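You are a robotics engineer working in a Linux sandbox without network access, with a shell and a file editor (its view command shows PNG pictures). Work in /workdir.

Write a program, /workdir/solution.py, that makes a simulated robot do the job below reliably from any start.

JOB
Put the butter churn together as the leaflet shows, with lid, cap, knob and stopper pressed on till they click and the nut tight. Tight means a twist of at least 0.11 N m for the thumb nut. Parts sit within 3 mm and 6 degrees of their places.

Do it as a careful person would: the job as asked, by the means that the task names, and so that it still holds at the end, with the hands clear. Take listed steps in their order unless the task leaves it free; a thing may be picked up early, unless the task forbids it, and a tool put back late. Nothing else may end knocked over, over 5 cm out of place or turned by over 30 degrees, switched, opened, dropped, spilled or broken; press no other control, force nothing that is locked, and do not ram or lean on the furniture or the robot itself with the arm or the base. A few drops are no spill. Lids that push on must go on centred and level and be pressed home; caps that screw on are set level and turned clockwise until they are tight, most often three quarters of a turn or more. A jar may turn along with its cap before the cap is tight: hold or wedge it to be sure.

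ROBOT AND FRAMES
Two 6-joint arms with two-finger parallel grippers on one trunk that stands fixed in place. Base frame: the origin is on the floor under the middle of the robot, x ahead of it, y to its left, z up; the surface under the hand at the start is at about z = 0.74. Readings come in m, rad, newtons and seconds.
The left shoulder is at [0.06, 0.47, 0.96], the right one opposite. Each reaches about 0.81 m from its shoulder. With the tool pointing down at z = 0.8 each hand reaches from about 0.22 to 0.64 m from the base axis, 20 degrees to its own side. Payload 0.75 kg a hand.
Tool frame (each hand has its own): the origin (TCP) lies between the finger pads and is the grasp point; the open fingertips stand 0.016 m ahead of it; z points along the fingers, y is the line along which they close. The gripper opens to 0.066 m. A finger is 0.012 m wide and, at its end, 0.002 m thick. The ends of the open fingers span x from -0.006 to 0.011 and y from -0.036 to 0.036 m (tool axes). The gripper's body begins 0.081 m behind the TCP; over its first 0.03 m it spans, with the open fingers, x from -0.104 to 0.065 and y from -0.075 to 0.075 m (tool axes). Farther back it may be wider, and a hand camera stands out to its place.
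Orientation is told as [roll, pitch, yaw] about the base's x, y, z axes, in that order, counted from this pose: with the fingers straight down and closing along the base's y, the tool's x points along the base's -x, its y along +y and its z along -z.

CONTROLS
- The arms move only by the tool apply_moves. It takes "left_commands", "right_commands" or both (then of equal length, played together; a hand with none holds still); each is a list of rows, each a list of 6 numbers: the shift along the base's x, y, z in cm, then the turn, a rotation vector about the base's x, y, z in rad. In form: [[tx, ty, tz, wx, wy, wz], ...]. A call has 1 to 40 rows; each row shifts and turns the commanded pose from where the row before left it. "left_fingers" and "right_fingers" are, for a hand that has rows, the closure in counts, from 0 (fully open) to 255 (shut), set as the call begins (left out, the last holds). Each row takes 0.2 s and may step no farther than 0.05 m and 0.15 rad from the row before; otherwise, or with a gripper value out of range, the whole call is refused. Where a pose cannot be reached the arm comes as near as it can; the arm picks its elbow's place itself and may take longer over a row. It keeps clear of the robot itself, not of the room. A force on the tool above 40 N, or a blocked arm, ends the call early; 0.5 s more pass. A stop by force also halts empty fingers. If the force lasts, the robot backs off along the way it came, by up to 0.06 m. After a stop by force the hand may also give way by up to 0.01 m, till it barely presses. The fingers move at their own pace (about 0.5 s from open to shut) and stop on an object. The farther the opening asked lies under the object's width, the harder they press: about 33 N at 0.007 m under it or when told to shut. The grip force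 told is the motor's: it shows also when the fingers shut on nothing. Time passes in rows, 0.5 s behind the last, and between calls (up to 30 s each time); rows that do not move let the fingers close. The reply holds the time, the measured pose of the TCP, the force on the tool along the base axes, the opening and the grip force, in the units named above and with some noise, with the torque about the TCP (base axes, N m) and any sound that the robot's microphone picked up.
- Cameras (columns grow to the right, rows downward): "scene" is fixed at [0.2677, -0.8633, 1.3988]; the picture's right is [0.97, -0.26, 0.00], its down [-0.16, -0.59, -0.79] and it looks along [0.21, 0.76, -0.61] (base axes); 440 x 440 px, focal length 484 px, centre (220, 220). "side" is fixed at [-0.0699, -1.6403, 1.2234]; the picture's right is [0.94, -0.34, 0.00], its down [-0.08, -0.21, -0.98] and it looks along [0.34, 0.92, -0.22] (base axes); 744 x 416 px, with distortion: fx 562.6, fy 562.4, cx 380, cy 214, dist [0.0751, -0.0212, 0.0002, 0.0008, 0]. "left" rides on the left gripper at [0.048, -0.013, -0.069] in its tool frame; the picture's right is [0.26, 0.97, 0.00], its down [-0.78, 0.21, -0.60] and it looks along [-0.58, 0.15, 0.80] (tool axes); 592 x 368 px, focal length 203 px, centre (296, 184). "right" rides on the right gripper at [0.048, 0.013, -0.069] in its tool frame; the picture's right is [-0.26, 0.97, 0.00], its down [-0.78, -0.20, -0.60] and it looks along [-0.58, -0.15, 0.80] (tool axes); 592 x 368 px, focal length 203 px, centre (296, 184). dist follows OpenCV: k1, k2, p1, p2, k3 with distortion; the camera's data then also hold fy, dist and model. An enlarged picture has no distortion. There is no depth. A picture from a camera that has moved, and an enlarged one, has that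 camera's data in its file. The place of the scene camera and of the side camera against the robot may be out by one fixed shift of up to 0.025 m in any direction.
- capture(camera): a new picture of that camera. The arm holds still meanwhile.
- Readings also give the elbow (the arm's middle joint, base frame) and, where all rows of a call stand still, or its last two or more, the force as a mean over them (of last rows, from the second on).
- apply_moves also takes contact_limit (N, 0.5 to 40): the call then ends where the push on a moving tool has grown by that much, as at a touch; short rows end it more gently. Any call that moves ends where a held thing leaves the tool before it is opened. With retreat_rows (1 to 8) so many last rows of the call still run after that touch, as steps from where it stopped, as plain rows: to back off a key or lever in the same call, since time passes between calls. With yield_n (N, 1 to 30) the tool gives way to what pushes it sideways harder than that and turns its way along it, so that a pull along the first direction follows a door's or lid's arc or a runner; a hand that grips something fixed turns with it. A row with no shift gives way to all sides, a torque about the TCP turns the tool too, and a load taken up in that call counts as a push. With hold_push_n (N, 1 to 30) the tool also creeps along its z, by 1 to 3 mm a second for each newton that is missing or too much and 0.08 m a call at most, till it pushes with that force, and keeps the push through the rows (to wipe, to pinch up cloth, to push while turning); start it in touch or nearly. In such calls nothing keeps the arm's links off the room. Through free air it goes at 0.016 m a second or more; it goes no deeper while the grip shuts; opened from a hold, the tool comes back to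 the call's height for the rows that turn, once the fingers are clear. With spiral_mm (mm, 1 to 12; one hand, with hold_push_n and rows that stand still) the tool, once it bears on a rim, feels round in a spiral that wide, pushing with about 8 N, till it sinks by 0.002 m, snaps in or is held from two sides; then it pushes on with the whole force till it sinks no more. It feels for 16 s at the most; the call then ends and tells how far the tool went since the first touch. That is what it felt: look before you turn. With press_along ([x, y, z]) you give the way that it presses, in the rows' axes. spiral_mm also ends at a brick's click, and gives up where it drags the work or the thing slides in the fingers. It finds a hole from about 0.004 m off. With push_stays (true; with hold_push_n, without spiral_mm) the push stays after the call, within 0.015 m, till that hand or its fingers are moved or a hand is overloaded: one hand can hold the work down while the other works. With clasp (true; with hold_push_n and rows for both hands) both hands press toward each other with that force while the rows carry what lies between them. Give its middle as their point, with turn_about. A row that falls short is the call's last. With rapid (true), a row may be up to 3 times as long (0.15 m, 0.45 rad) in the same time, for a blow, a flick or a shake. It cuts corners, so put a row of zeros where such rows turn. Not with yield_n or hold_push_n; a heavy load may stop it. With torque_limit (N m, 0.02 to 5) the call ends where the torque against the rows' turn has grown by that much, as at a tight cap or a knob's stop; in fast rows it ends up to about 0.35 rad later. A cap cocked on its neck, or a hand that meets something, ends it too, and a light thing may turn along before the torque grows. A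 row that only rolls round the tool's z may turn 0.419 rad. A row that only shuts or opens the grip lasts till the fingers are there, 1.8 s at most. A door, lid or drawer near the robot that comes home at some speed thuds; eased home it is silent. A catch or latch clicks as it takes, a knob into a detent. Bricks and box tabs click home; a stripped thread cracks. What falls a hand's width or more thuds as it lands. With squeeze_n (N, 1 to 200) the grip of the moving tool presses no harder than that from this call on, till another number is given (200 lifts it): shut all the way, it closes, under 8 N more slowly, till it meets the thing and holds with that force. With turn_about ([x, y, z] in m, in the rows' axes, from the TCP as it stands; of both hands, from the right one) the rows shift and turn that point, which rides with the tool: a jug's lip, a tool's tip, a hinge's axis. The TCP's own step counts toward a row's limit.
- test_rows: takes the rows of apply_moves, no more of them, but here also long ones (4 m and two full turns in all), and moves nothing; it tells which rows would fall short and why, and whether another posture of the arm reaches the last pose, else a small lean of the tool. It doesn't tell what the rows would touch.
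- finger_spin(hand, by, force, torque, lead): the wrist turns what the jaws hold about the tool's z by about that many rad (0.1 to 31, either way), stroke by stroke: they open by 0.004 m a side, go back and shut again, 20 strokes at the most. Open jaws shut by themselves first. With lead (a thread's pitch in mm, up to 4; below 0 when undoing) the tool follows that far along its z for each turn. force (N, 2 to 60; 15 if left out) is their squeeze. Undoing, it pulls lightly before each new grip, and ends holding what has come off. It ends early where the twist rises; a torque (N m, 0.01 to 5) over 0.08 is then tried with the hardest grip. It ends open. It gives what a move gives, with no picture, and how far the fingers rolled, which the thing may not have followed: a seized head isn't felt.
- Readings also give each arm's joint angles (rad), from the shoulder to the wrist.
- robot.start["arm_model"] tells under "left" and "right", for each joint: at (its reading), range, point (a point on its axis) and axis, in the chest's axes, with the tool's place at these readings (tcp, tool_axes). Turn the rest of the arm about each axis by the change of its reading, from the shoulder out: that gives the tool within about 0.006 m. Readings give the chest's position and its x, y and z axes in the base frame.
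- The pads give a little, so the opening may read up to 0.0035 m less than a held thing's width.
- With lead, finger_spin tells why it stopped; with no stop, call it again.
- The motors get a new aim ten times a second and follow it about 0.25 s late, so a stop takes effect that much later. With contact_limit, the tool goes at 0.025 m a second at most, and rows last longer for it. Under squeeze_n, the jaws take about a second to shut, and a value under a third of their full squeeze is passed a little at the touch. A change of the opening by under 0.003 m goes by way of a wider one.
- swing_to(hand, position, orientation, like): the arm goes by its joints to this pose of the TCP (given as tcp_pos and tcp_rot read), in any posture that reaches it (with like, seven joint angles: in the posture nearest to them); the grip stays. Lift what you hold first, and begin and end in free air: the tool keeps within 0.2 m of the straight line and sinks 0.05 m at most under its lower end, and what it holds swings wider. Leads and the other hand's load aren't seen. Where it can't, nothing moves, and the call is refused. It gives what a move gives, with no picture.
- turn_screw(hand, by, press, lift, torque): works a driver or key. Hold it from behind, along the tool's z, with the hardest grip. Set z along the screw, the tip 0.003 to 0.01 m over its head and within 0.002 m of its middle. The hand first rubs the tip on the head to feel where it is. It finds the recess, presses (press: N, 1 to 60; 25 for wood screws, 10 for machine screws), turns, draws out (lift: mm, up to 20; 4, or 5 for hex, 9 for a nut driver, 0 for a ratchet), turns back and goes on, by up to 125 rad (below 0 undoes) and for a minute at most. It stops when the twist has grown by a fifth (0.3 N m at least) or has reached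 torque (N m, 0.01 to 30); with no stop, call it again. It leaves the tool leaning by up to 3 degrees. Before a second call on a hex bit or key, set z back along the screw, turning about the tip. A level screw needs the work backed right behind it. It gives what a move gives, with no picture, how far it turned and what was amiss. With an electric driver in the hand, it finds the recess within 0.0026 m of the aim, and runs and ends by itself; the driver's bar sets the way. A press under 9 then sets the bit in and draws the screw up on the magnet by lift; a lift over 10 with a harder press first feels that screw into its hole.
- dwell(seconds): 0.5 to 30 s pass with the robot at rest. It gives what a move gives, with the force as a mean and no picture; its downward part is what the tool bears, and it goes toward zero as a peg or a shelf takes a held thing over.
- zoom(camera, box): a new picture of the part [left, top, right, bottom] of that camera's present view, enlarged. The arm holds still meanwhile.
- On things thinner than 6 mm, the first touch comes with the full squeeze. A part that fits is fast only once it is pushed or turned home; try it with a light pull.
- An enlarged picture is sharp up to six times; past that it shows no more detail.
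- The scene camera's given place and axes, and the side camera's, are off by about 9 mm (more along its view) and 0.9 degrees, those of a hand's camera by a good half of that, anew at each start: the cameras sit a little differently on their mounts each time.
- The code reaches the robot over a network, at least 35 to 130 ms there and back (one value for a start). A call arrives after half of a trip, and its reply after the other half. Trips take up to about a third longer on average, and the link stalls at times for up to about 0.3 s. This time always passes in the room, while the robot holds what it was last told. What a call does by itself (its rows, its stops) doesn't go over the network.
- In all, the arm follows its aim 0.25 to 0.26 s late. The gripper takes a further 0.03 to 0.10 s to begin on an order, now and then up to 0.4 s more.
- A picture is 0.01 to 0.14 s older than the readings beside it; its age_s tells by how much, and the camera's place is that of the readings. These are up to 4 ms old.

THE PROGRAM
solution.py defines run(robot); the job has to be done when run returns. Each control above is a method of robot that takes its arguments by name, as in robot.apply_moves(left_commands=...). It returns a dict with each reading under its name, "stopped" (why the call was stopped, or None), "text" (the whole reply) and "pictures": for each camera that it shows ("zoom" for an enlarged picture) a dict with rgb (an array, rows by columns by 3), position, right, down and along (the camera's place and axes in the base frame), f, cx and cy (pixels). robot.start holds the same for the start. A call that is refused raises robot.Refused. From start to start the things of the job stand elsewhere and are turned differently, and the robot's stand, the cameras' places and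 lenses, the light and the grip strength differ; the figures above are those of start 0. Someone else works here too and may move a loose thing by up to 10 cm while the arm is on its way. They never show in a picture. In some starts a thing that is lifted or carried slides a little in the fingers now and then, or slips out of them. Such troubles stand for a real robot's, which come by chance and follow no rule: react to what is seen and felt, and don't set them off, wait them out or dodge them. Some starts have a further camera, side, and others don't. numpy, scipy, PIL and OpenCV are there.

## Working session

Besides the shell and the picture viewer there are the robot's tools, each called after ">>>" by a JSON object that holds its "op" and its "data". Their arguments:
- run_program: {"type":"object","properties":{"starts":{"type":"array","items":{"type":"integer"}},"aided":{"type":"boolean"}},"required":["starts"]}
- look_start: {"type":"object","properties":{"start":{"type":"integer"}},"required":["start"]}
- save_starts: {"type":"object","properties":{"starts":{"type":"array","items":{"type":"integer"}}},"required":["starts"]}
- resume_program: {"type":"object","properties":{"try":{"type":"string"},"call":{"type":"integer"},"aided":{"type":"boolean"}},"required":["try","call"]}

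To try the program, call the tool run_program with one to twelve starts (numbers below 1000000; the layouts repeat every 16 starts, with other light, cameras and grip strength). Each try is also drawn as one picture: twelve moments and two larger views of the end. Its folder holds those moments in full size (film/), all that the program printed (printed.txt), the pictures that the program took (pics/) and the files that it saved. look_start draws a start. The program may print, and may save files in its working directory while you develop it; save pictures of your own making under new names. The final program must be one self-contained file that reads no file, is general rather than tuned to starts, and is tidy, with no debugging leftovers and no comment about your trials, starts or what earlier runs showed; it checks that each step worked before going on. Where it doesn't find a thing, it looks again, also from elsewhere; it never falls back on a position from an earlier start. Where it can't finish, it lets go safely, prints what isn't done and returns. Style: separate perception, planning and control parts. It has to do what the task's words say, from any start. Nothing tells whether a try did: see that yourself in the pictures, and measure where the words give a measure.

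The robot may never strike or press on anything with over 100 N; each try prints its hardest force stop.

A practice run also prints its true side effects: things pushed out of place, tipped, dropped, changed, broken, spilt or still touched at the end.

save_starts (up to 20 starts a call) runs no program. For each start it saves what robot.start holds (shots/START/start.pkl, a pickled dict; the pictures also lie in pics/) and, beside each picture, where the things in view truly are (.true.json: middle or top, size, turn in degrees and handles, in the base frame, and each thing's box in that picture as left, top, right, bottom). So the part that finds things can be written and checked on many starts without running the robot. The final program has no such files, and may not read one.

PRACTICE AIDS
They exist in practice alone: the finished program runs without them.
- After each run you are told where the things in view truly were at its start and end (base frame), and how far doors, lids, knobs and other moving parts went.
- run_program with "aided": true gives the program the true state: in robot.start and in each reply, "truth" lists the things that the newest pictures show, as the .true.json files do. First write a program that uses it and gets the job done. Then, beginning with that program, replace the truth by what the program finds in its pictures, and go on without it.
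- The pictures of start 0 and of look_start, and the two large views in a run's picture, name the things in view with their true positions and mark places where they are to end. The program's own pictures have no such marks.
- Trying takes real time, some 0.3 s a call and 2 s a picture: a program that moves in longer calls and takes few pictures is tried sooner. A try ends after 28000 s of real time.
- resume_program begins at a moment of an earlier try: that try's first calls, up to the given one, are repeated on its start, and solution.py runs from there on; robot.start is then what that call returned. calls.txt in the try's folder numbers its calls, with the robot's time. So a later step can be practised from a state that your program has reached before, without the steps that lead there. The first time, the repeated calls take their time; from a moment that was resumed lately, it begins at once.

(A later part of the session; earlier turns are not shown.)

```bash
cd /workdir; cat src/f_hand.py
```

```text
class Hand:
    """An arm with its camera and what it holds: looking, picking up, lining up and setting down."""

    EYE_HEIGHT = 1.09

    def __init__(self, robot, name, room):
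        self.name, self.room = name, room
        self.arm = Arm(robot, name)
        self.body = self.arm.body
        self.camera = HandCamera(robot, self.arm)
        self.side = np.sign(self.body.shoulder[1])
        self.part, self.held, self.grip, self.origin, self.partner = None, None, None, None, None
        self.easy_lift = 10.6  # the torque (N m) up to which the shoulder lifts without strain

    @property
    def pose(self):
        return self.camera.hand

    @property
    def load(self):
        """The pose of the held part."""
        return self.pose @ self.held

    # ---- moving ----

    def joints(self, hand, slack=0.008):
        return self.body.solve(self.camera.as_read(hand), slack)

    def can_reach(self, *hands, slack=0.008):
        return all(self.joints(hand, slack) is not None for hand in hands)

    def move(self, *hands, pace=0.008):
        self.arm.move(*map(self.camera.as_read, hands), pace=pace)

    def ease_in(self, hand, onward=-Z):
        self.arm.ease_in(self.camera.as_read(hand), onward)

    def bulk(self, opening=0.0):
        points = [HAND_BODY, finger_points(max(self.arm.width, opening))[::2]]
        return np.vstack(points + ([carry(self.held, self.part.hull)] if self.part else []))

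    def travel(self, hand, opening=None, alone=True):
        """Goes to a pose by a clear way, as a rule after sending the other hand to its rest.

        The glass is carried low, all else above the small parts.
        """
        goal = self.camera.as_read(hand)
        self.arm.joints_for(goal)
        if alone:
            self.partner.park()
        joints = route(self.body, self.room, self.arm.tool, goal, self.bulk(opening or 0.0),
                       carry(self.partner.pose, self.partner.bulk()), BOARD + (0.02 if self.part is JAR else 0.055))
        if joints is None:
            raise Setback(f"the {self.name} hand has no clear way")
        if self.part is JAR:
            joints = [q for a, b in zip([self.arm.q] + joints, joints) for q in np.linspace(a, b, 3)[1:]]
        before = joints[-2] if len(joints) > 1 else self.arm.q
        ending = [before + share * (joints[-1] - before) for share in (0.6, 0.88, 1)]
        self.arm.follow([(2 * self.arm.q + joints[0]) / 3] + joints[:-1] + ending, opening=opening)
        self.arm.learn(goal, 0.25)

    def park(self):
        rest = pose((0.3, 0.47 * self.side, 1.04), tool_rotation(0))
        if gap(rest, self.pose)[0] > 0.03:
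            self.travel(rest, None if self.part else FULL_OPENING, alone=False)

    def back_off(self, shift):
        """Goes straight by a shift, or as much of it as the arm allows."""
        for share in (1.0, 0.6, 0.3):
            if self.can_reach(shifted(self.pose, shift * share), slack=0.002):
                return self.move(shifted(self.pose, shift * share))

    def lift(self, rise):
        """Goes straight up; over the churn, at least till what it holds is clear of that."""
        if self.part and self.room.over_jar(self.load[:3, 3]):
            rise = max(rise, self.room.top_of_churn() + 0.012 - self.part.lowest(self.load))
        if rise > 0:
            self.back_off(Z * rise)

    def steer(self, goal, tolerance, onward=-Z, tries=5):
        """Eases onto the pose that goal measures anew each time, till the fingertips are within tolerance (mm)."""
        for attempt in range(tries + 1):
            hand = goal()
            miss = np.abs(carry(inverse(hand) @ self.pose, FINGERTIP) - FINGERTIP) / MM / tolerance
            log('  miss', (carry(inverse(hand) @ self.pose, FINGERTIP) - FINGERTIP) / MM, round(gap(hand, self.pose)[1] / DEG, 1))  #dev
            if miss.max() < 1 + 0.15 * attempt and gap(hand, self.pose)[1] < (1.2 + 0.3 * attempt) * DEG:
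                return
            if attempt < tries:
                self.ease_in(hand, onward)
        if miss.max() > 2.5:
            raise Setback(f"the {self.name} hand does not come to its place")

    def best_of(self, hands, opening, lift=0.03, without=(), roll=0.0):
        """The number of the pose that suits the arm best, near a roll of the wrist, and leaves the hand room."""
        costs = []
        for hand in hands:
            q = self.joints(hand, 0.015)
            space = -1 if q is None else self.room.hand_clearance(hand, opening, without, TABLE + 0.005)
            costs.append(0.3 * abs(q[5] - roll) + abs(q[3]) + 0.5 * abs(q[4] - 1.4) + 200 * max(0.0, 0.008 - space)
                         if space > 0 and self.can_reach(shifted(hand, Z * lift)) else np.inf)
        if min(costs) == np.inf:
            raise Setback(f"the {self.name} hand has no room there")
        return int(np.argmin(costs))

    # ---- looking ----

    def calibrate(self):
        sights = []
        for opening in (0.016, 0.04, FULL_OPENING):
            self.arm.grip(opening)
            sights = self.camera.finger_views() + sights
        return self.camera.calibrate(sights)

    def look_at(self, point, roll=0.0):
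        """Goes to where the camera sees a point from high up, above the fingers; tells whether there is such a place."""
        for tilt in sorted(np.arange(-20, 56, 5) * DEG, key=abs):
            rotation = tool_rotation(self.body.bearing(point), tilt, roll)
            ray = rotation @ unit([-0.3, 0, 1])
            eye = point + ray * (self.EYE_HEIGHT - point[2]) / min(ray[2], -0.2)
            there = pose(eye - rotation @ self.camera.mount[:3, 3], rotation)
            if self.can_reach(there, slack=0.03) and there[0, 3] > 0.18:
                self.travel(there, None if self.part else FULL_OPENING)
                return True
        return False

    def screens(self, part, point, hand=None, distance=0.06):
        """What may hide a part at a point: the parts near it and the one in the hand."""
        screens = [(other.shape, self.room.places[other]) for other in self.room.neighbours(part, point, distance)
                   if other not in self.room.riders(part)]
        if self.part and self.part is not part:
            screens.append((self.part.shape, (self.pose if hand is None else hand) @ self.held))
        return screens

    def doubt_from(self, hand, part, point):
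        """How uncertain a point of a part would be, measured with the hand in a pose."""
        frame = self.room.places[part]
        if not self.can_reach(hand, slack=0.02):
            return np.inf
        return self.camera.foresee(self.room.shape_of(part), frame, hand, self.screens(part, frame[:3, 3], hand), point)

    def viewpoint(self, hand, *sights):
        """A pose beside or above the given one from which the sights, each a part and a point of it, show well."""
        shifts = [way * offset + Z * rise for offset in (0.0, 0.03, 0.06, 0.1) for rise in (0.0, 0.04)
                  for way in circle(10 if offset else 1)]
        shifts = [shift for shift in shifts
                  if not shift.any() or self.room.clearance(carry(shifted(hand, shift), self.bulk())) > 0.012]
        return shifted(hand, min(shifts, key=lambda shift: 0.004 * norm(shift) + sum(
            self.doubt_from(shifted(hand, shift), part, point) for part, point in sights)))

    def measure(self, part, guesses, radius, depth=3 * MM, freedom=(10 * MM, 0.08, 0.2)):
        """Fits a part that is within the radius of one of the guesses."""
        depths = np.linspace(-depth, depth, 1 + 2 * int(np.ceil(depth / (6 * MM))))
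        fit = self.camera.locate(self.room.shape_of(part), guesses, radius, freedom, depths,
                                 self.screens(part, guesses[0][:3, 3]))
        if not part.period:
            fit.frame[:3, :3] = turn_onto(guesses[0][:3, 2], fit.frame[:3, 2]) @ guesses[0][:3, :3]
        return fit

    def identify(self, part, frame, radius):
        """Fits a loose part within the radius of a frame, however it stands or lies."""
        def measure(poses, radius=0.02, depth=0.0):
            return discounted(part, self.measure(part, poses, radius, depth, (20 * MM, 0.2, 0.3)), part.lowest(frame))

        fit = measure(spun_poses(part, frame), radius, 12 * MM)
        if part.period:
            centre, radius = (fit.frame, 0.006) if fit.merit > FOUND else (frame, radius)
            fit = max(fit, measure(spun_poses(part, centre, np.pi), radius), key=lambda fit: fit.merit)
        return any_stance(part, fit, frame, measure)

    def accept(self, part, fit, least=FOUND):
        """Takes a fit for the part's place, and an upright part as a plumb line."""
        log('sight', part.name, f'{fit.score:.2f} {fit.colour:.2f} n{fit.count}', fmt(fit.frame), f'v{DEV["n"]}')  #dev
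        if fit.merit < least:
            raise Missing(part)
        tilt = angle_between(fit.frame[:3, 2], Z)
        if tilt < 7 * DEG and fit.score > 0.5 or 3 * DEG < tilt < 15 * DEG and part in self.room.built:
            self.camera.level(fit, 1.0 if part.size > 0.05 else 0.5)
            log('  lean', self.name, self.camera.lean / DEG, self.arm.q)  #dev
        self.room.update(part, fit.frame)
        return fit.frame

    def sight(self, part, radius):
        """Measures a part that is within the radius of where the room has it."""
        frame, roughly = self.room.places[part], radius > 0.01
        return self.accept(part, self.measure(part, spun_poses(part, frame) if roughly else [frame], radius,
                                              12 * MM if roughly else 3 * MM))

    def seek(self, part):
        """Measures a part from a new posture of the arm, in which the hand may point several degrees amiss."""
        try:
            self.sight(part, 0.02)
        except Missing:
            self.sight(part, 0.06)

    def track(self, part):
        """Follows a part that has hardly moved, even where little of it shows."""
        frame = self.room.places[part]
        fit = self.camera.track(self.room.shape_of(part), frame, self.screens(part, frame[:3, 3]))
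        log('track', part.name, f'{fit.score:.2f} {fit.colour:.2f} n{fit.count}', fmt(fit.frame), f'v{DEV["n"]}')  #dev
        if fit.score < 0.4 or fit.count < 25:
            raise Setback(f"the {part.name} has shifted")
        self.room.update(part, fit.frame)
        return fit.frame

    # ---- picking up ----

    def grips(self, part, frame):
        """The ways in which the arm can take a part, as (cost, grip), cheapest first."""
        found = []
        for grip in all_grips(part, frame, frame[:3, 3] - self.body.shoulder):
            hand = frame @ grip.pose
            q = self.joints(hand) if self.body.slack(hand) > 0 else None
            if q is not None:
                found.append((grip.cost + 0.5 * angle_between(hand[:3, 2], -Z) + 0.12 * abs(q[5]) + 0.3 * abs(q[3])
                              + 3 * abs(hand[2, 1]) + 35 * max(0.0, 0.045 - self.body.slack(hand)), grip))
        return sorted(found, key=lambda option: option[0])

    def best_grip(self, part, ground=None):
        """The cheapest grip with room for the hand, and its cost. With the ground given, board edges count too."""
        frame, best = self.room.places[part], (np.inf, None)
        floor, without = part.lowest(frame), [part] + [JAR] * bool(self.room.over_jar(frame[:3, 3]) and part is PADDLE)
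        for cost, grip in self.grips(part, frame):
            if cost > best[0]:
                break
            hand = frame @ grip.pose
            way_in = [hand, standoff(part, frame, hand, 0.0), standoff(part, frame, hand, 0.02)]
            if not self.can_reach(*way_in) or grip.fouls():
                continue
            space = min(self.room.hand_clearance(place, grip.opening, without, floor) for place in way_in)
            tips = carry(hand, [FINGERTIP + (x, side * (grip.width + share * (grip.opening - grip.width)) / 2, 0)
                                for x in (-0.006, 0.006) for side in (-1, 1) for share in (0.4, 0.8, 1.3)])
            over = tips[:, 2].min() - floor
            cost += 60 * max(0.0, 0.016 - space) + 300 * max(0.0, 0.001 - over)
            if ground and over < BOARD - TABLE + 0.002:
                round_it = carry(frame, part.middle) + circle(16) * (part.size / 2 + 0.004)
                cost += 6 * ground.share("green", tips) * (ground.share("green", round_it) < 0.6)
            if space > 0.003 and cost < best[0]:
                best = (cost, grip)
        return best

    def look_over(self, part):
        """Goes above a part and measures it, its neighbours and the ground round it; gives the best grip."""
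        places, frame, grip = self.room.places, self.room.places[part], self.best_grip(part)[1]
        aboves = [standoff(part, frame, frame @ grip.pose, space) for space in (0.06, 0.04, 0.02)] if grip else []
        above = next((hand for hand in aboves if self.can_reach(hand, slack=0.015)
                      and self.camera.takes_in(carry(frame, part.corners), hand)), None)
        if above is not None:
            self.travel(above, FULL_OPENING)
        elif not self.look_at(carry(frame, part.middle)):
            raise Setback(f"the {part.name} is out of reach")
        self.accept(part, self.identify(part, frame, 0.04))
        for other in self.room.neighbours(part, places[part][:3, 3], 0.11):
            if other not in self.room.built:
                fit = self.measure(other, spun_poses(other, places[other]), 0.035, 6 * MM)
                if fit.merit > SURE:
                    self.room.update(other, fit.frame)
        foot = np.r_[places[part][:2, 3], part.lowest(places[part]) + 0.004]
        view = self.camera.view([foot], 0.05, [(part.shape, places[part])])
        return self.best_grip(part, Survey(view, foot, 0.06))[1]

    def way_in(self, grip):
        """The shift over the table that brings the heavy jar to where the shoulder can lift it."""
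        room = copy.copy(self.room)
        room.places = dict(room.places)
        frame = room.places.pop(JAR)
        hand, burden = frame @ grip.pose, (JAR_WEIGHT, carry(inverse(grip.pose), JAR.middle))
        points = np.vstack([carry(frame, JAR.hull), carry(hand, HAND_BODY)])
        options = []
        for shift in [np.zeros(3), *(way * length for length in np.arange(0.02, 0.25, 0.02) for way in circle(24))]:
            q = self.joints(shifted(hand, shift), 0.06 if shift.any() else 0.045)
            strain = np.inf if q is None else self.body.torques(q, burden)[1] - self.easy_lift
            if strain < 0.6 and room.STAND_FRONT + 0.08 - frame[0, 3] < shift[0] < 0.02:
                options.append((norm(shift) + 0.05 * shift.any() + 0.3 * max(0.0, strain) + 0.01 * room.board_cover(
                    frame[:2, 3], shift[:2], JAR.bulk[0, 2] + 0.012), shift))
        best = (np.inf, None, [])
        for cost, shift in sorted(options, key=lambda option: option[0]):
            if cost < best[0]:
                parts = room.in_the_way(points, shift)
                best = min(best, (cost + 0.3 * len(parts) + 0.5 * (PADDLE in parts), shift, parts), key=lambda b: b[0])
        log('way in', best[0], best[1], [p.name for p in best[2]])  #dev
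        if best[2]:
            raise InTheWay(best[2][0])
        if best[1] is None:
            raise Setback("the jar is too far away to be lifted")
        return best[1]

    def draw_in(self, shift):
        """Slides the held jar over the table, bearing a part of its weight."""
        self.arm.burden = (0.3 * JAR_WEIGHT, carry(self.held, JAR.middle))
        if shift.any():
            self.move(shifted(self.pose, shift), pace=0.005)
        self.arm.burden = (JAR_WEIGHT, self.arm.burden[1])

    def pick(self, part):
        places, grip = self.room.places, self.look_over(part)
        if grip is None:
            raise Setback(f"the {self.name} hand cannot take the {part.name}")
        way_in = self.way_in(grip) if part is JAR else None

        def near():
            return standoff(part, places[part], places[part] @ grip.pose, 0.01)

        self.travel(near(), grip.opening)
        self.sight(part, 0.012)
        self.move(near(), shifted(places[part] @ grip.pose, Z * 0.002))
        self.steer(lambda: self.sight(part, 0.005) @ grip.pose, np.array([1.0, 1.5, 1.3]) * (3 if part is JAR else 1))
        self.part, self.held, self.grip = part, inverse(self.pose) @ places.pop(part), grip
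        self.arm.grip(grip.width + 0.008, 2)
        self.arm.grip(0.0, 5)
        log('  gripped', self.arm.width, self.arm.reply[self.name + '_grip_force'], fmt(self.held), self.arm.q)  #dev
        if part is JAR:
            self.draw_in(way_in)
        self.origin = self.load
        self.lift(0.025)
        self.check_load()

    # ---- holding ----

    def holds(self):
        return self.part is not None and self.arm.width > 0.35 * self.grip.width

    def lean(self):
        """The angle of the fingers to the held part's axis, about the line they close on."""
        return float(np.arctan2(self.held[0, 2], -self.held[2, 2]))

    def holds_straight(self, excess):
        """Whether the part can be fitted as it sits in the fingers; the nut has to turn on the spot."""
        return self.part.allows(self.lean(), excess) and (self.part is not NUT or norm(self.held[:2, 3]) < 2.4 * MM)

    def check_load(self):
        """Measures how the part sits in the fingers; gives how far its foot has moved in them."""
        part, before = self.part, self.held
        if not self.holds():
            raise Setback(f"the {part.name} is not in the hand")
        fit = self.measure(part, [self.load], 0.006, freedom=(5 * MM, 0.1, 0.1))
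        if fit.merit < 0.45:
            swung = [turned_about(self.load, turn(self.pose[:3, 1] * angle * DEG), carry(self.pose, FINGERTIP))
                     for angle in (0, -8, 8, -16, 16, -26, 26, -38, 38)]
            fit = max(fit, self.measure(part, swung, 0.015, 10 * MM), key=lambda f: f.merit)
        log('  load', f'{fit.score:.2f} {fit.colour:.2f}', fmt(inverse(fit.hand) @ fit.frame), self.arm.width, f'v{DEV["n"]}')  #dev
        if fit.merit < 0.25:
            raise Setback(f"the {part.name} cannot be made out in the hand")
        self.held = inverse(fit.hand) @ fit.frame
        return gap(before, self.held)[0]

    # ---- setting down ----

    def hand_for(self, frame):
        """The hand's pose that puts the held part in a frame; a round part keeps its present turn."""
        if not self.part.period:
            frame = pose(frame[:3, 3], turn_onto(self.load[:3, 2], frame[:3, 2]) @ self.load[:3, :3])
        return frame @ inverse(self.held)

    def placing(self, frames, lift=0.03, without=()):
        """Of the frames the part may be put in, the one that suits the arm best as it stands."""
        return frames[self.best_of([frame @ inverse(self.held) for frame in frames], self.grip.width + 0.012,
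                                   lift, without, self.arm.q[5])]

    def line_up(self, aim, tolerance=0.8):
        """Brings the held part to the frame that aim measures, and makes sure that it has not slid meanwhile."""
        for _ in range(3):
            self.steer(lambda: self.hand_for(aim()), np.array([tolerance, tolerance, 2.0]))
            if self.check_load() < tolerance * MM:
                break
        self.arm.rebase()

    def lower(self, frame, step=0.008):
        """Takes the held part straight down to a frame; gives the height at which something holds it up."""
        while True:
            height = self.load[2, 3] - frame[2, 3]
            down = min(height + 0.002, step)
            self.move(self.hand_for(shifted(frame, Z * (height - down))), pace=0.002)
            left = self.load[2, 3] - frame[2, 3]
            log('  lower', round(down * 1e3, 1), (self.load[:3, 3] - frame[:3, 3]) * 1e3, self.arm.force)  #dev
            if left < 0.0003 or height - left < 0.25 * down:
                return left

    def press_home(self, clicks, forces):
        """Bears down, and harder and harder till more than so many clicks have been heard."""
        for force in forces:
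            self.arm.press(force)
            log('  press', force, self.arm.force, self.pose[:3, 3] * 1e3)  #dev
            if self.arm.robot.clicks > clicks:
                break
        self.arm.relax()

    def let_go(self, space=0.02):
        part, frame = self.part, self.load
        self.arm.burden = NO_BURDEN
        self.arm.relax()
        self.room.places[part], self.part = self.load, None
        self.arm.grip(self.grip.width + 0.010)
        self.back_off(standoff(part, frame, self.pose, space)[:3, 3] - self.pose[:3, 3])

    def resting_pose(self, spot):
        """How the held part can rest on a spot of the table: upright, or tipped a little where the hand needs that,
        or else as it lay, if possible with its top toward the arm."""
        part, axis, stance = self.part, self.held[1, :3] * -np.sign(self.lean()), self.origin[:3, :3]
        toward = self.body.bearing(np.r_[spot, 0]) + np.pi - heading(stance[:, 2])
        choices = [(turn(axis * tip * DEG), ALL_ROUND) for tip in (0, 6, 12, 18) if part is not PADDLE]
        choices += [(stance, toward + np.arange(-30, 31, 10) * DEG), (stance, ALL_ROUND)]
        for rotation, turns in choices:
            frame = pose(-rotation @ part.middle * (1, 1, 0) - Z * part.lowest(pose(rotation=rotation)), rotation)
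            with contextlib.suppress(Setback):
                return self.placing([spun(angle, (*spot, TABLE)) @ frame for angle in turns])
        raise Setback(f"the {part.name} cannot be set down")

    def set_down(self, spot):
        frame = self.resting_pose(spot)
        self.travel(shifted(frame, Z * 0.025) @ inverse(self.held))
        self.check_load()
        self.arm.rebase()
        self.move(self.hand_for(shifted(frame, Z * 0.008)), pace=0.004)
        self.lower(shifted(frame, -Z * 0.016), 0.005)
        self.let_go()

    def put_jar_back(self):
        """Gives up a lift that the shoulder has not managed; the next one will start from nearer."""
        self.easy_lift -= 0.5
        self.move(self.hand_for(shifted(self.origin, Z * max(0.0, self.load[2, 3] - self.origin[2, 3]))), pace=0.004)
        self.lower(shifted(self.origin, -Z * 0.016), 0.005)
        self.let_go()

    def regain(self):
        """After a setback: notes what has been lost, lets go of anything fixed and draws back."""
        if self.part and not self.holds():
            self.room.lose(self.part, self.load[:3, 3])
            self.part, self.arm.burden = None, NO_BURDEN
        self.arm.relax()
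        if self.part is JAR and self.body.torques(self.arm.q, self.arm.burden)[1] > self.easy_lift - 0.3:
            self.put_jar_back()
        if self.part is None and self.arm.width < 0.036:
            self.arm.grip(self.arm.width + 0.012)
        self.lift(0.05 * (self.pose[2, 3] < 1.0 and self.part is not JAR))
```

```bash
cd /workdir; sed -n 1,320p src/g_job.py
```

```text
# =============================================================================
# The job
# =============================================================================

class Scout:
    """Searches the table for parts with the hand cameras, patch by patch."""

    ROWS = (0.48, 0.24, 0.0, -0.24, -0.48)
    PATCHES = [np.array([x, y, BOARD]) for y in ROWS for x in (0.42, 0.6, 0.76)]
    FRONT = [np.array([0.27, y, BOARD]) for y in ROWS[::-1]]

    def __init__(self, hands, room):
        self.hands, self.room = hands, room

    def tours(self, parts):
        """Lists of (patch, the hand's roll): outward from where a part was last seen, then again from aside."""
        hints = [np.r_[self.room.last_seen[part][:2], BOARD] for part in parts if part in self.room.last_seen]
        sides = (np.pi / 2, -np.pi / 2)
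        if len(parts) == 1 and hints:
            patches = sorted(self.PATCHES + self.FRONT, key=lambda patch: norm(patch - hints[0]))
            yield [(hints[0], 0.0)]
            yield [(hints[0], roll) for roll in sides]
            for first in range(0, len(patches), 4):
                yield [(patch, 0.0) for patch in patches[first:first + 4]]
        else:
            yield [(patch, 0.0) for patch in self.PATCHES]
            yield [(patch, 0.0) for patch in self.FRONT]
        for roll in sides:
            yield [(patch, roll) for patch in self.PATCHES + self.FRONT]

    def find(self, parts):
        """Puts the parts into the room."""
        merits = {part: self.look_on_churn(part) for part in parts}
        for tour in self.tours(parts):
            if min(merits.values()) >= LIKELY:
                return
            surveys = [survey for survey in itertools.starmap(self.survey, tour) if survey]
            for part in (part for part in parts if merits[part] < LIKELY):
                fit = self.pick_out(part, surveys, {other: frame for other, frame in self.room.places.items()
                                                    if merits.get(other, SURE) >= LIKELY})
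                if fit.merit > max(FOUND, merits[part]):
                    merits[part] = fit.merit
                    self.room.update(part, fit.frame)
        if min(merits.values()) < FOUND:
            raise Setback("not found: " + ", ".join(part.name for part in parts if merits[part] < FOUND))

    def pick_out(self, part, surveys, known):
        """The best fit of a part in the surveys; a doubtful one gets a closer look."""
        best, mistaken = Fit(pose()), []
        while best.merit < LIKELY and len(mistaken) < min(3, len(surveys)):
            fit = search(part, surveys, known, mistaken)
            log('scout', part.name, f'{fit.score:.2f} {fit.colour:.2f} m{fit.merit:.2f} n{fit.count}', fmt(fit.frame), TD(part, fit.frame), f'cpu {time.process_time():.0f}')  #dev
            mistaken.append(carry(fit.frame, part.middle))
            hand = 0.1 < fit.merit < SURE and self.look_at(mistaken[-1], 0.0)
            if hand:
                fit = settled(part, hand.identify(part, fit.frame, 0.035))
                log('closer', part.name, f'{fit.score:.2f} {fit.colour:.2f} m{fit.merit:.2f} n{fit.count}', fmt(fit.frame), TD(part, fit.frame), f'v{DEV["n"]}')  #dev
            best = max(best, fit, key=lambda fit: fit.merit)
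        return best

    def look_on_churn(self, part):
        """Looks on its seat and on the lid for a part that was lost over the churn; gives the merit of the find."""
        room = self.room
        if LID not in room.built or not room.over_jar(room.last_seen.get(part, np.zeros(3))):
            return 0.0
        hand = self.look_at(room.places[LID][:3, 3], 0.0)
        hand.seek(LID)
        fit = max(hand.identify(part, room.seat(part), 0.006),
                  hand.identify(part, shifted(room.places[LID], Z * 14.5 * MM), 0.05), key=lambda fit: fit.merit)
        log('on churn', part.name, f'{fit.score:.2f} m{fit.merit:.2f}', fmt(fit.frame), TD(part, fit.frame))  #dev
        if 0.8 * fit.merit > FOUND:
            room.update(part, fit.frame)
        return 0.8 * fit.merit

    def find_churn(self):
        """Finds the churn anew after it has been moved: by its lid, or before that by the jar."""
        part = LID if LID in self.room.built else JAR
        frame, level = self.room.places[part], TABLE + seat_of(LID)[2, 3] * (part is LID)
        for roll in (0.0, np.pi / 2, -np.pi / 2):
            survey = self.survey(np.r_[frame[:2, 3], level + 0.005], roll)
            fit = search(part, [survey] if survey else [], {}, [], level)
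            log('churn', part.name, f'{fit.score:.2f} m{fit.merit:.2f}', fmt(fit.frame), TD(part, fit.frame))  #dev
            if fit.merit > FOUND:
                self.room.update(part, spun(heading((fit.frame if part is LID else frame)[:3, 0]), fit.frame[:3, 3]))
                return self.look_at(self.room.places[part][:3, 3], roll).seek(part)

    def look_at(self, point, roll):
        """Brings the nearest free hand to where its camera sees a point; gives that hand."""
        def effort(hand):
            return hand.part is not None, hand.body.reach(point) - 0.03 * (hand.pose[1, 3] * hand.side < 0.4)

        return next((hand for hand in sorted(self.hands, key=effort) if hand.look_at(point, roll)), None)

    def survey(self, patch, roll):
        hand = self.look_at(patch, roll)
        view = hand and hand.camera.view(patch + circle(8) * 0.17)
        SURVEY(view, patch, hand)  #dev
        survey = view and Survey(view, patch + Z * 0.005, 0.16)
        if survey and JAR not in self.room.built:
            self.room.note_boards(survey.boards())
        return survey


class Job:
    """The leaflet's steps. Each is checked, and tried again from where things stand if it has not worked."""

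    ATTEMPTS = 7
    WORK_SPOT = np.array([0.275, 0.0])
    LID_TURN = np.pi
    WRIST_ROLL, TIGHT = 2.85, 0.25

    def __init__(self, robot):
        self.link, self.room = Link(robot), Room()
        self.hands = [Hand(self.link, name, self.room) for name in ("left", "right")]
        self.hands[0].partner, self.hands[1].partner = self.hands[::-1]
        self.scout = Scout(self.hands, self.room)
        self.worker = self.hands[0]
        self.clicks_before = {}

    def work(self):
        self.attempt(self.prepare)
        steps = {JAR: self.stand_jar, PADDLE: self.stand_paddle, LID: self.fit_lid, GEAR: self.fit_gear,
                 CAP: self.fit_cap, WHEEL: self.fit_wheel, NUT: self.fit_nut, KNOB: self.fit_knob,
                 STOPPER: self.fit_stopper}
        for part in PARTS:
            if part in self.room.done: continue  #dev
            log('=====', part.name)  #dev
            self.attempt(steps[part])
            self.room.done.append(part)
            checkpoint(part.name, self)  #dev

    def attempt(self, step):
        setback = None
        for number in range(self.ATTEMPTS):
            try:
                if setback:
                    self.recover(setback, number)
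                return step()
            except MISHAPS as newest:
                log('SETBACK', newest, '' if isinstance(newest, Setback) else 'CRASH ' + traceback.format_exc()); TR(*DEV['truth'])  #dev
                setback = newest
        raise setback

    def recover(self, setback, number):
        """Draws back and finds out where things are. A part that has failed twice in one grip is set down."""
        self.regain()
        if isinstance(setback, Missing) and setback.part in self.room.built and setback.part is not NUT:
            self.scout.find_churn()
        elif isinstance(setback, Missing):
            self.room.lose(setback.part, self.room.places[setback.part][:3, 3])
        elif isinstance(setback, InTheWay):
            self.put_aside(self.take(setback.part))
        elif number % 3 == 0 and self.worker.part not in (None, PADDLE):
            self.put_aside(self.worker)

    def regain(self):
        for hand in (self.worker, self.worker.partner):
            try:
                hand.regain()
            except MISHAPS as setback:
                print("while drawing back:", setback)

    def withdraw(self):
        """Sets down whatever is still held and takes both hands away."""
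        for hand in (self.worker, self.worker.partner):
            for _ in range(3):
                try:
                    if hand.holds():
                        self.put_aside(hand)
                    hand.park()
                    break
                except MISHAPS:
                    self.regain()

    def prepare(self):
        for hand in sorted(self.hands, key=lambda hand: -abs(hand.pose[1, 3])):
            hand.park()
        for hand in self.hands:
            if not hand.calibrate():
                raise Setback(f"the {hand.name} camera does not see its fingers")
        self.scout.find([part for part in (LID, JAR, PADDLE, WHEEL, STOPPER, GEAR, KNOB, CAP, NUT)
                         if part not in self.room.places])
        log('SURVEY', [(p.name, TD(p, f)) for p, f in self.room.places.items()])  #dev
        checkpoint('survey', self)  #dev

    # ---- moves that the steps share ----

    def put_aside(self, hand):
        spots = [(x, y * hand.side) for x in (0.3, 0.34, 0.26) for y in (0.25, 0.3, 0.35, 0.2)]
        hand.set_down(self.room.free_spot(spots, hand.part.size / 2 + 0.06))

    def take(self, part):
        """Gives a hand that holds the part."""
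        if self.worker.part not in (None, part):
            self.put_aside(self.worker)
        if self.worker.part is None:
            if part not in self.room.places:
                self.scout.find([part])
            point = self.room.places[part][:3, 3]
            self.worker = min(self.hands, key=lambda hand: (hand.best_grip(part)[0], hand.body.reach(point)))
            self.worker.pick(part)
        return self.worker

    def fetch(self, part):
        """Gives a hand that holds the part in a way in which it can be fitted, if need be after a new grip."""
        for _ in range(4):
            hand = self.take(part)
            if hand.grip.ready and hand.holds_straight(3.5 * DEG):
                return hand
            self.put_aside(hand)
        raise Setback(f"the {part.name} cannot be held straight")

    def look_at_churn(self, hand, near, part):
        """Measures the churn, and what the part sits on, from a good place near the given pose of the hand."""
        base = SEATS[part][0]
        main = base if base is JAR else LID
        sights = [(main, Z * 0.06), (base, seat_of(part)[:3, 3])]
        hand.travel(hand.viewpoint(near, *sights))
        hand.seek(main)
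        hand.sight(main, 0.004)
        if WHEEL in self.room.built:
            self.inspect(hand, WHEEL)

    def bring(self, part, spins, hover, roll=0.0):
        """Lines the part up so high over its seat; gives the hand and the part's turn there."""
        room, hand = self.room, self.fetch(part)
        seats = [self.room.seat(part, spin) @ inverse(hand.held) for spin in spins]
        spin = spins[hand.best_of(seats, part.width + 0.012, hover + 0.03, roll=roll)]
        above = self.room.seat(part, spin)
        above[2, 3] = max(above[2, 3] + hover + 0.02, room.top_of_churn() + 0.017)
        self.look_at_churn(hand, above @ inverse(hand.held), part)
        hand.check_load()
        if not hand.holds_straight(6.5 * DEG):
            raise Setback(f"the {part.name} has slid in the fingers")
        over = shifted(self.room.seat(part, spin), Z * hover) @ inverse(hand.held)
        hand.arm.rebase()
        hand.move(shifted(over, Z * (hand.pose[2, 3] - over[2, 3])), over)
        return hand, spin

    def put_on(self, part, spins, hover, rest, wriggle=0.0, roll=0.0):
        """Brings the part onto its seat, to within the height rest. Teeth and squares are wriggled into each other."""
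        hand, spin = self.bring(part, spins, hover, roll)
        base = SEATS[part][0]

        def aim():
            hand.track(base)
            return shifted(self.room.seat(part, spin), Z * hover)

        for _ in range(3):
            hand.line_up(aim)
            self.clicks_before[part] = self.link.clicks
            for twist in np.array([0, 1, -1, 2, -2, 3, -3] if wriggle else [0]) * wriggle:
                hand.lower(shifted(self.room.seat(part, spin + twist), Z * THREAD_LENGTH * (part is NUT)))
                hand.check_load()
                hand.track(base)
                offset = (inverse(self.room.seat(part, spin)) @ hand.load)[:3, 3]
                log('  REL', part.name, fmt(inverse(self.room.seat(part, spin)) @ hand.load)); TR(part.name)  #dev
                if offset[2] < rest and norm(offset[:2]) < 3 * MM:
                    return hand
                if offset[2] > hover - 6 * MM and part is not GEAR:
                    break
            hand.move(hand.hand_for(shifted(self.room.seat(part, spin), Z * (hover + 0.004))), pace=0.004)
        raise Setback(f"the {part.name} does not go on")

    def inspect(self, hand, part):
        """Measures a part on the churn; gives its offset from its seat."""
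        seat, believed = self.room.seat(part), self.room.places[part]
        turn_there = heading((inverse(seat) @ believed)[:3, 0])
        guess = shifted(seat @ spun(turn_there), Z * (believed[2, 3] - seat[2, 3]) * (part is NUT))
        fit = hand.measure(part, spun_poses(part, guess), 0.004, freedom=(3 * MM, 0.03, 0.2))
        offset = inverse(seat) @ fit.frame
        log('  INSPECT', part.name, f'{fit.score:.2f} {fit.colour:.2f} n{fit.count}', fmt(offset), f'v{DEV["n"]}'); TR(part.name)  #dev
        if fit.merit < FOUND:
            raise Missing(part)
        self.room.places[part] = fit.frame
        return offset[:3, 3]

    def sits(self, hand, part, height):
        """Whether the part is seen in its seat, to within a height. A doubt is settled by a look from a better place."""
        for better in (False, True):
            try:
                if better:
                    self.look_at_churn(hand, shifted(hand.pose, Z * 0.01), part)
                else:
                    hand.track(JAR if part is PADDLE else LID)
                offset = self.inspect(hand, part)
                if norm(offset[:2]) < 2.5 * MM and offset[2] < height:
                    return True
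            except Setback:
                if better:
                    raise
        return False

    def confirm(self, hand, part, height=1.8 * MM):
        """Counts a part to the churn if it is seen in its seat."""
        if not self.sits(hand, part, height):
            raise Setback(f"the {part.name} does not sit in its place")
        self.room.built.append(part)

    def press_from_above(self, hand, part, point, opening, forces):
        """Presses a part home with the fingertips on a point of it, till it clicks."""
        def tips_at(height, spin):
            return pose(carry(self.room.places[part], point) + Z * height, tool_rotation(0, 0, spin)) @ pose(-FINGERTIP)

        spin = ALL_ROUND[hand.best_of([tips_at(0.003, spin) for spin in ALL_ROUND], opening, without=[PADDLE])]
        hand.travel(tips_at(0.045, spin), opening=opening)
        hand.sight(LID, 0.015)
        hand.move(tips_at(0.012, spin))

        def goal():
            hand.sight(LID, 0.005)
            return tips_at(0.003, spin)

        hand.steer(goal, np.array([1.2, 1.2, 2.0]))
        hand.arm.rebase()
        hand.move(tips_at(-0.002, spin), pace=0.002)
        hand.press_home(self.clicks_before[part], forces)
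        hand.move(tips_at(0.045, spin))
```

```bash
cd /workdir; sed -n 320,620p src/g_job.py
```

```text
        hand.move(tips_at(0.045, spin))
        if self.link.clicks == self.clicks_before[part]:
            raise Setback(f"the {part.name} has not clicked")

    def snap_on(self, part, hover):
        """Puts on a round part that clicks: first pressed in the grip, then if need be from above."""
        if part not in self.room.built:
            hand = self.put_on(part, ALL_ROUND, hover, 0.4 * hover)
            try:
                hand.press_home(self.clicks_before[part], (6, 9, 12, 15, 18))
            finally:
                hand.let_go()
            if self.link.clicks > self.clicks_before[part]:
                self.room.built.append(part)
            else:
                self.confirm(hand, part, 0.4 * hover)
        if self.link.clicks == self.clicks_before[part]:
            self.press_from_above(self.worker, part, Z * part.height, 0.005, (10, 14, 18, 22))
        if not self.sits(self.worker, part, 2.2 * MM):
            raise Setback(f"the {part.name} is not pressed home")

    # ---- the steps ----

    def stand_jar(self):
        """Clears the spot where both hands can work from straight above, and stands the jar there."""
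        room, spot = self.room, self.WORK_SPOT
        for part in PARTS[1:]:
            if part in room.places and room.distance(part, spot) < (0.08 if part is PADDLE else 0.125):
                self.put_aside(self.take(part))
        hand = self.fetch(JAR)
        hand.set_down(spot)
        frame = hand.sight(JAR, 0.015)
        if angle_between(frame[:3, 2], Z) > 3 * DEG or norm(frame[:2, 3] - spot) > 0.02:
            raise Setback("the jar does not stand level on its spot")
        room.built.append(JAR)

    def stand_paddle(self):
        """Fingers that lean far would come to lie on the jar's rim: they let go once the foot is in the socket."""
        hand = self.fetch(PADDLE)

        def over_socket(height):
            return pose(carry(self.room.places[JAR], seat_of(PADDLE)[:3, 3]) + Z * height, rotation)

        rotation = np.eye(3)
        rotation = hand.placing([over_socket(0) @ spun(spin) for spin in ALL_ROUND], 0.14, [JAR])[:3, :3]
        self.look_at_churn(hand, over_socket(0.142) @ inverse(hand.held), PADDLE)
        hand.check_load()
        hand.arm.rebase()
        hand.move(shifted(hand.hand_for(over_socket(0.0)), Z * (hand.load[2, 3] - over_socket(0.0)[2, 3])),
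                  hand.hand_for(over_socket(0.105)))
        hand.sight(JAR, 0.008)
        hand.arm.rebase()
        hand.move(hand.hand_for(over_socket(0.102)), hand.hand_for(over_socket(0.042)))
        hand.check_load()

        def aim():
            hand.sight(JAR, 0.006)
            return over_socket(0.02)

        hand.line_up(aim, 1.5)
        if hand.lower(over_socket(9 * MM * (hand.lean() > 52 * DEG))) > 5 * MM:
            raise Setback("the paddle does not go into its socket")
        hand.let_go(0.03)
        self.confirm(hand, PADDLE, 3 * MM)

    def fit_lid(self):
        if LID not in self.room.built:
            self.lay_lid()
        self.press_from_above(self.worker, LID, Z * 15.2 * MM, 0.017, (10, 14, 17, 20, 23))
        self.measure_square(self.worker)

    def lay_lid(self):
        """The lid hides the jar, so the jar is measured from two places aside, and its place inferred for between."""
        room, hand = self.room, self.fetch(LID)
        turned = turn(Z * self.LID_TURN)

        def hand_at(point, height):
            return hand.hand_for(pose(point + Z * height, turned))

        over = hand_at(room.places[JAR][:3, 3], 0.172)
        aside = min(circle(12), key=lambda way: sum(hand.doubt_from(shifted(over, way * offset), JAR, Z * JAR.height)
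                                                    for offset in (0.11, 0.055)))
        hand.travel(shifted(over, aside * 0.11))
        hand.check_load()
        hand.sight(JAR, 0.02)
        self.inspect(hand, PADDLE)
        seen = [[carry(room.places[part], Z * part.height) for part in (JAR, PADDLE)]]
        hand.move(shifted(over, aside * 0.055))
        hand.sight(JAR, 0.008)
        seen.append([carry(room.places[part], Z * part.height) for part in (JAR, PADDLE)])
        rim, pin = 2 * np.array(seen[1]) - np.array(seen[0])
        log('seen', np.array(seen) * 1e3, rim * 1e3, pin * 1e3)  #dev
        hand.move(hand_at(pin, 0.012))
        hand.line_up(lambda: pose(pin + Z * 0.004, turned), 1.5)
        hand.move(hand_at(pin, -0.012), pace=0.003)
        hand.line_up(lambda: pose(rim + Z * 0.004, turned), 1.2)
        self.clicks_before[LID] = self.link.clicks
        hand.lower(pose(rim - Z * 0.009, turned))
        hand.check_load()
        log('  REL lid', (hand.load[:3, 3] - rim) * 1e3, fmt(hand.load)); TR('lid', 'jar', 'paddle')  #dev
        if hand.load[2, 3] > rim[2] - 0.0015 or angle_between(hand.load[:3, 2], Z) > 3 * DEG:
            raise Setback("the lid does not go into the jar")
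        hand.let_go()
        room.update(JAR, shifted(room.places[JAR], room.places[LID][:3, 3] - self.room.seat(LID)[:3, 3]))
        room.built.append(LID)

    def measure_square(self, hand):
        """Finds how the square on the paddle's shaft is turned, where it stands out of the lid."""
        lid = hand.sight(LID, 0.008)
        foot = pose(carry(lid, seat_of(PADDLE)[:3, 3] - seat_of(LID)[:3, 3]), self.room.places[PADDLE][:3, :3])
        foot = spun(heading(foot[:3, 0]), foot[:3, 3])
        view = hand.camera.view(carry(foot, SHAFT_END.creases[::5, :3]), 0.004)
        fits = [fit_pose(SHAFT_END, foot @ spun(angle), [view], MM, (0.7 * MM, 1e-4, 0.2))
                for angle in np.array([0, -15, 15, -30, 30, 45]) * DEG]
        fit = max(fits, key=lambda fit: fit.score + 0.04 * (fit is fits[0]))
        log('  square', [(round(f.score, 2), round(heading(f.frame[:3, 0]) / DEG)) for f in fits]); SHOW(view, SHAFT_END, fit); TR('paddle', 'lid')  #dev
        if fit.score < 0.25:
            raise Setback("the paddle's shaft does not show in the lid")
        self.room.places[PADDLE] = fit.frame

    def turn_on_lid(self, part):
        return heading((inverse(self.room.places[LID]) @ self.room.places[part])[:3, 0])

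    def fit_gear(self):
        hand = self.put_on(GEAR, self.turn_on_lid(PADDLE) + np.arange(4) * np.pi / 2, 0.021, 1.5 * MM, 8 * DEG)
        hand.let_go()
        self.confirm(hand, GEAR)

    def fit_cap(self):
        self.snap_on(CAP, 0.012)
        self.inspect(self.worker, GEAR)

    def fit_wheel(self):
        hand = self.put_on(WHEEL, meshing_turns(self.turn_on_lid(GEAR)), 0.045, 1.5 * MM, 3 * DEG)
        hand.let_go()
        self.confirm(hand, WHEEL)

    def fit_nut(self):
        """Runs the nut down stroke by stroke and tightens it, while the other hand holds the churn by its filler."""
        if self.nut_is_on():
            self.return_to_nut(self.worker)
        else:
            self.start_nut()
        hand, holder = self.worker, self.worker.partner
        try:
            self.roll_back(hand)
            self.hold_churn(holder)
            self.run_down(hand)
        finally:
            hand.arm.grip(NUT.width + 0.012, 3)
            hand.back_off(Z * 0.03)
            holder.arm.grip(0.046)
            holder.back_off(-0.06 * holder.pose[:3, 2])
        holder.park()
        if not self.sits(hand, NUT, 1.5 * MM):
            raise Setback("the nut is stuck above its seat")

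    def nut_is_on(self):
        room = self.room
        if self.worker.part is not NUT and NUT not in room.places:
            self.scout.find([NUT])
            if gap(room.places[NUT], room.seat(NUT))[0] < 0.01:
                room.built.append(NUT)
        return NUT in room.built

    def start_nut(self):
        """Sets the nut on the post and gives it a first stroke before letting go."""
        room, hand = self.room, self.put_on(NUT, ALL_ROUND, 0.0135, THREAD_LENGTH + 1.3 * MM, roll=-1.2)
        if not hand.holds_straight(6.5 * DEG):
            raise Setback("the nut has slid in the fingers")
        hand.arm.relax()
        hand.arm.press(2.0, 3, 1)
        hand.arm.roll(self.WRIST_ROLL - hand.arm.q[5], 0.08, 0.0007, torque_limit=0.08)
        offset = Z * THREAD_LENGTH
        with contextlib.suppress(Setback):
            hand.check_load()
            hand.track(LID)
            offset = (inverse(room.seat(NUT)) @ hand.load)[:3, 3]
        log('  REL started', offset * 1e3); TR('nut')  #dev
        if norm(offset[:2]) > 2.5 * MM or offset[2] > THREAD_LENGTH + 2 * MM:
            raise Setback("the nut has not caught its thread")
        hand.arm.relax()
        room.places[NUT], hand.part = shifted(room.seat(NUT), Z * min(offset[2], THREAD_LENGTH)), None
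        room.built.append(NUT)

    def round_nut(self, rotation, height=0.0):
        """The hand's pose with the fingertips on both sides of the nut, or so high above that."""
        return pose(self.room.places[NUT][:3, 3] + Z * (height + 0.005) - rotation @ NUT_GRIP, rotation)

    def return_to_nut(self, hand):
        rotations = [tool_rotation(0, 0, spin) for spin in ALL_ROUND]
        rotation = rotations[hand.best_of(list(map(self.round_nut, rotations)), NUT.width + 0.012, without=[NUT])]
        hand.arm.grip(NUT.width + 0.012)
        self.look_at_churn(hand, self.round_nut(rotation, 0.04), NUT)
        self.inspect(hand, NUT)
        hand.arm.rebase()
        hand.move(self.round_nut(rotation, 0.04), self.round_nut(rotation, 0.015))
        hand.track(NUT)
        hand.arm.rebase()
        hand.move(self.round_nut(rotation), pace=0.004)

    def hold_churn(self, hand):
        """Grips the filler's neck from the far side, leaning clear of the hand at the nut."""
        rotation, seen = tool_rotation(-140 * DEG * hand.side, 65 * DEG, np.pi), self.room.places[LID]

        def at_neck(back=0.0, up=0.0):
            neck = carry(self.room.places[LID], np.array([FILLER, 0, 22.5]) * MM)
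            return pose(neck + Z * up - rotation @ (FINGERTIP + Z * (back - 0.004)), rotation)

        def goal():
            hand.sight(LID, 0.005)
            return at_neck()

        hand.travel(at_neck(0.06, 0.01), opening=0.046, alone=False)
        for back, up, radius in ((0.03, 0.005, 0.025), (0.0, 0.003, 0.008)):
            hand.sight(LID, radius)
            hand.arm.rebase()
            hand.move(at_neck(back, up), pace=0.005)
        hand.steer(goal, np.array([1.5, 1.5, 2.0]))
        hand.arm.relax()
        hand.arm.grip(0.034, 2)
        hand.arm.grip(0.0, 5)
        self.room.update(LID, seen)
        if abs(hand.arm.width - 0.027) > 0.004:
            raise Setback("the filler's neck is not in the grip")

    def run_down(self, hand):
        def goal():
            hand.track(NUT)
            return self.round_nut(turn_onto(hand.pose[:3, 2], -Z) @ hand.pose[:3, :3])

        for _ in range(12):
            hand.steer(goal, np.array([1.0, 1.2, 1.5]))
            hand.arm.relax()
            hand.arm.grip(0.0, 5)
            if abs(hand.arm.width - NUT.width) > 0.003:
                raise Setback("the nut is not in the grip")
            if self.stroke(hand) and self.tighten(hand):
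                return
            self.roll_back(hand)
        raise Setback("the nut does not get tight")

    def stroke(self, hand):
        """Turns the nut as far as the wrist goes; tells whether the twist rose before that."""
        before = hand.arm.q[5]
        stopped = hand.arm.roll(self.WRIST_ROLL - before, 0.08, 0.0007, torque_limit=0.08)
        height = max(0.0, (self.room.places[NUT] - self.room.seat(NUT))[2, 3]
                     - THREAD_PITCH * (hand.arm.q[5] - before) / (2 * np.pi))
        self.room.places[NUT] = shifted(self.room.seat(NUT), Z * height)
        log('  stroke', stopped, hand.arm.q[5], hand.arm.twisting, round(height * 1e3, 1), hand.arm.force)  #dev
        return stopped

    def roll_back(self, hand):
        hand.arm.grip(NUT.width + 0.012, 3)
        hand.arm.roll(-self.WRIST_ROLL - hand.arm.q[5])

    def tighten(self, hand):
        """Turns on in small steps till the twist reads well over what is asked plus the wrist's own friction."""
        hand.arm.relax()
        twists = []
        for _ in range(10):
            hand.arm.roll(0.035, 0.02)
            twists.append(hand.arm.twisting)
            if len(twists) > 3 and np.mean(twists[-2:]) > self.TIGHT:
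                break
        log('  tighten', np.array(twists), hand.arm.width); hand.camera.view(); TR('nut', 'lid')  #dev
        hand.arm.roll(-0.02)
        return max(np.convolve(twists, [0.5, 0.5])) > 0.8 * self.TIGHT

    def fit_knob(self):
        self.snap_on(KNOB, 0.02)

    def fit_stopper(self):
        self.snap_on(STOPPER, 0.014)


def run(robot):
    robot = Spy(robot)  #dev
    if RESUME: robot.start = Unpick(open(RESUME, 'rb')).load()['start']  #dev
    job = Job(robot)
    job = DEVJOB(job, robot)  #dev
    try:
        job.work()
    except MISHAPS as setback:
        print("stopped:", setback)
        job.regain()
    job.withdraw()
    missing = [part.name for part in PARTS if part not in job.room.done]
    print("not done: " + ", ".join(missing) if missing else "the churn is put together")
    FINAL(job)  #dev
```

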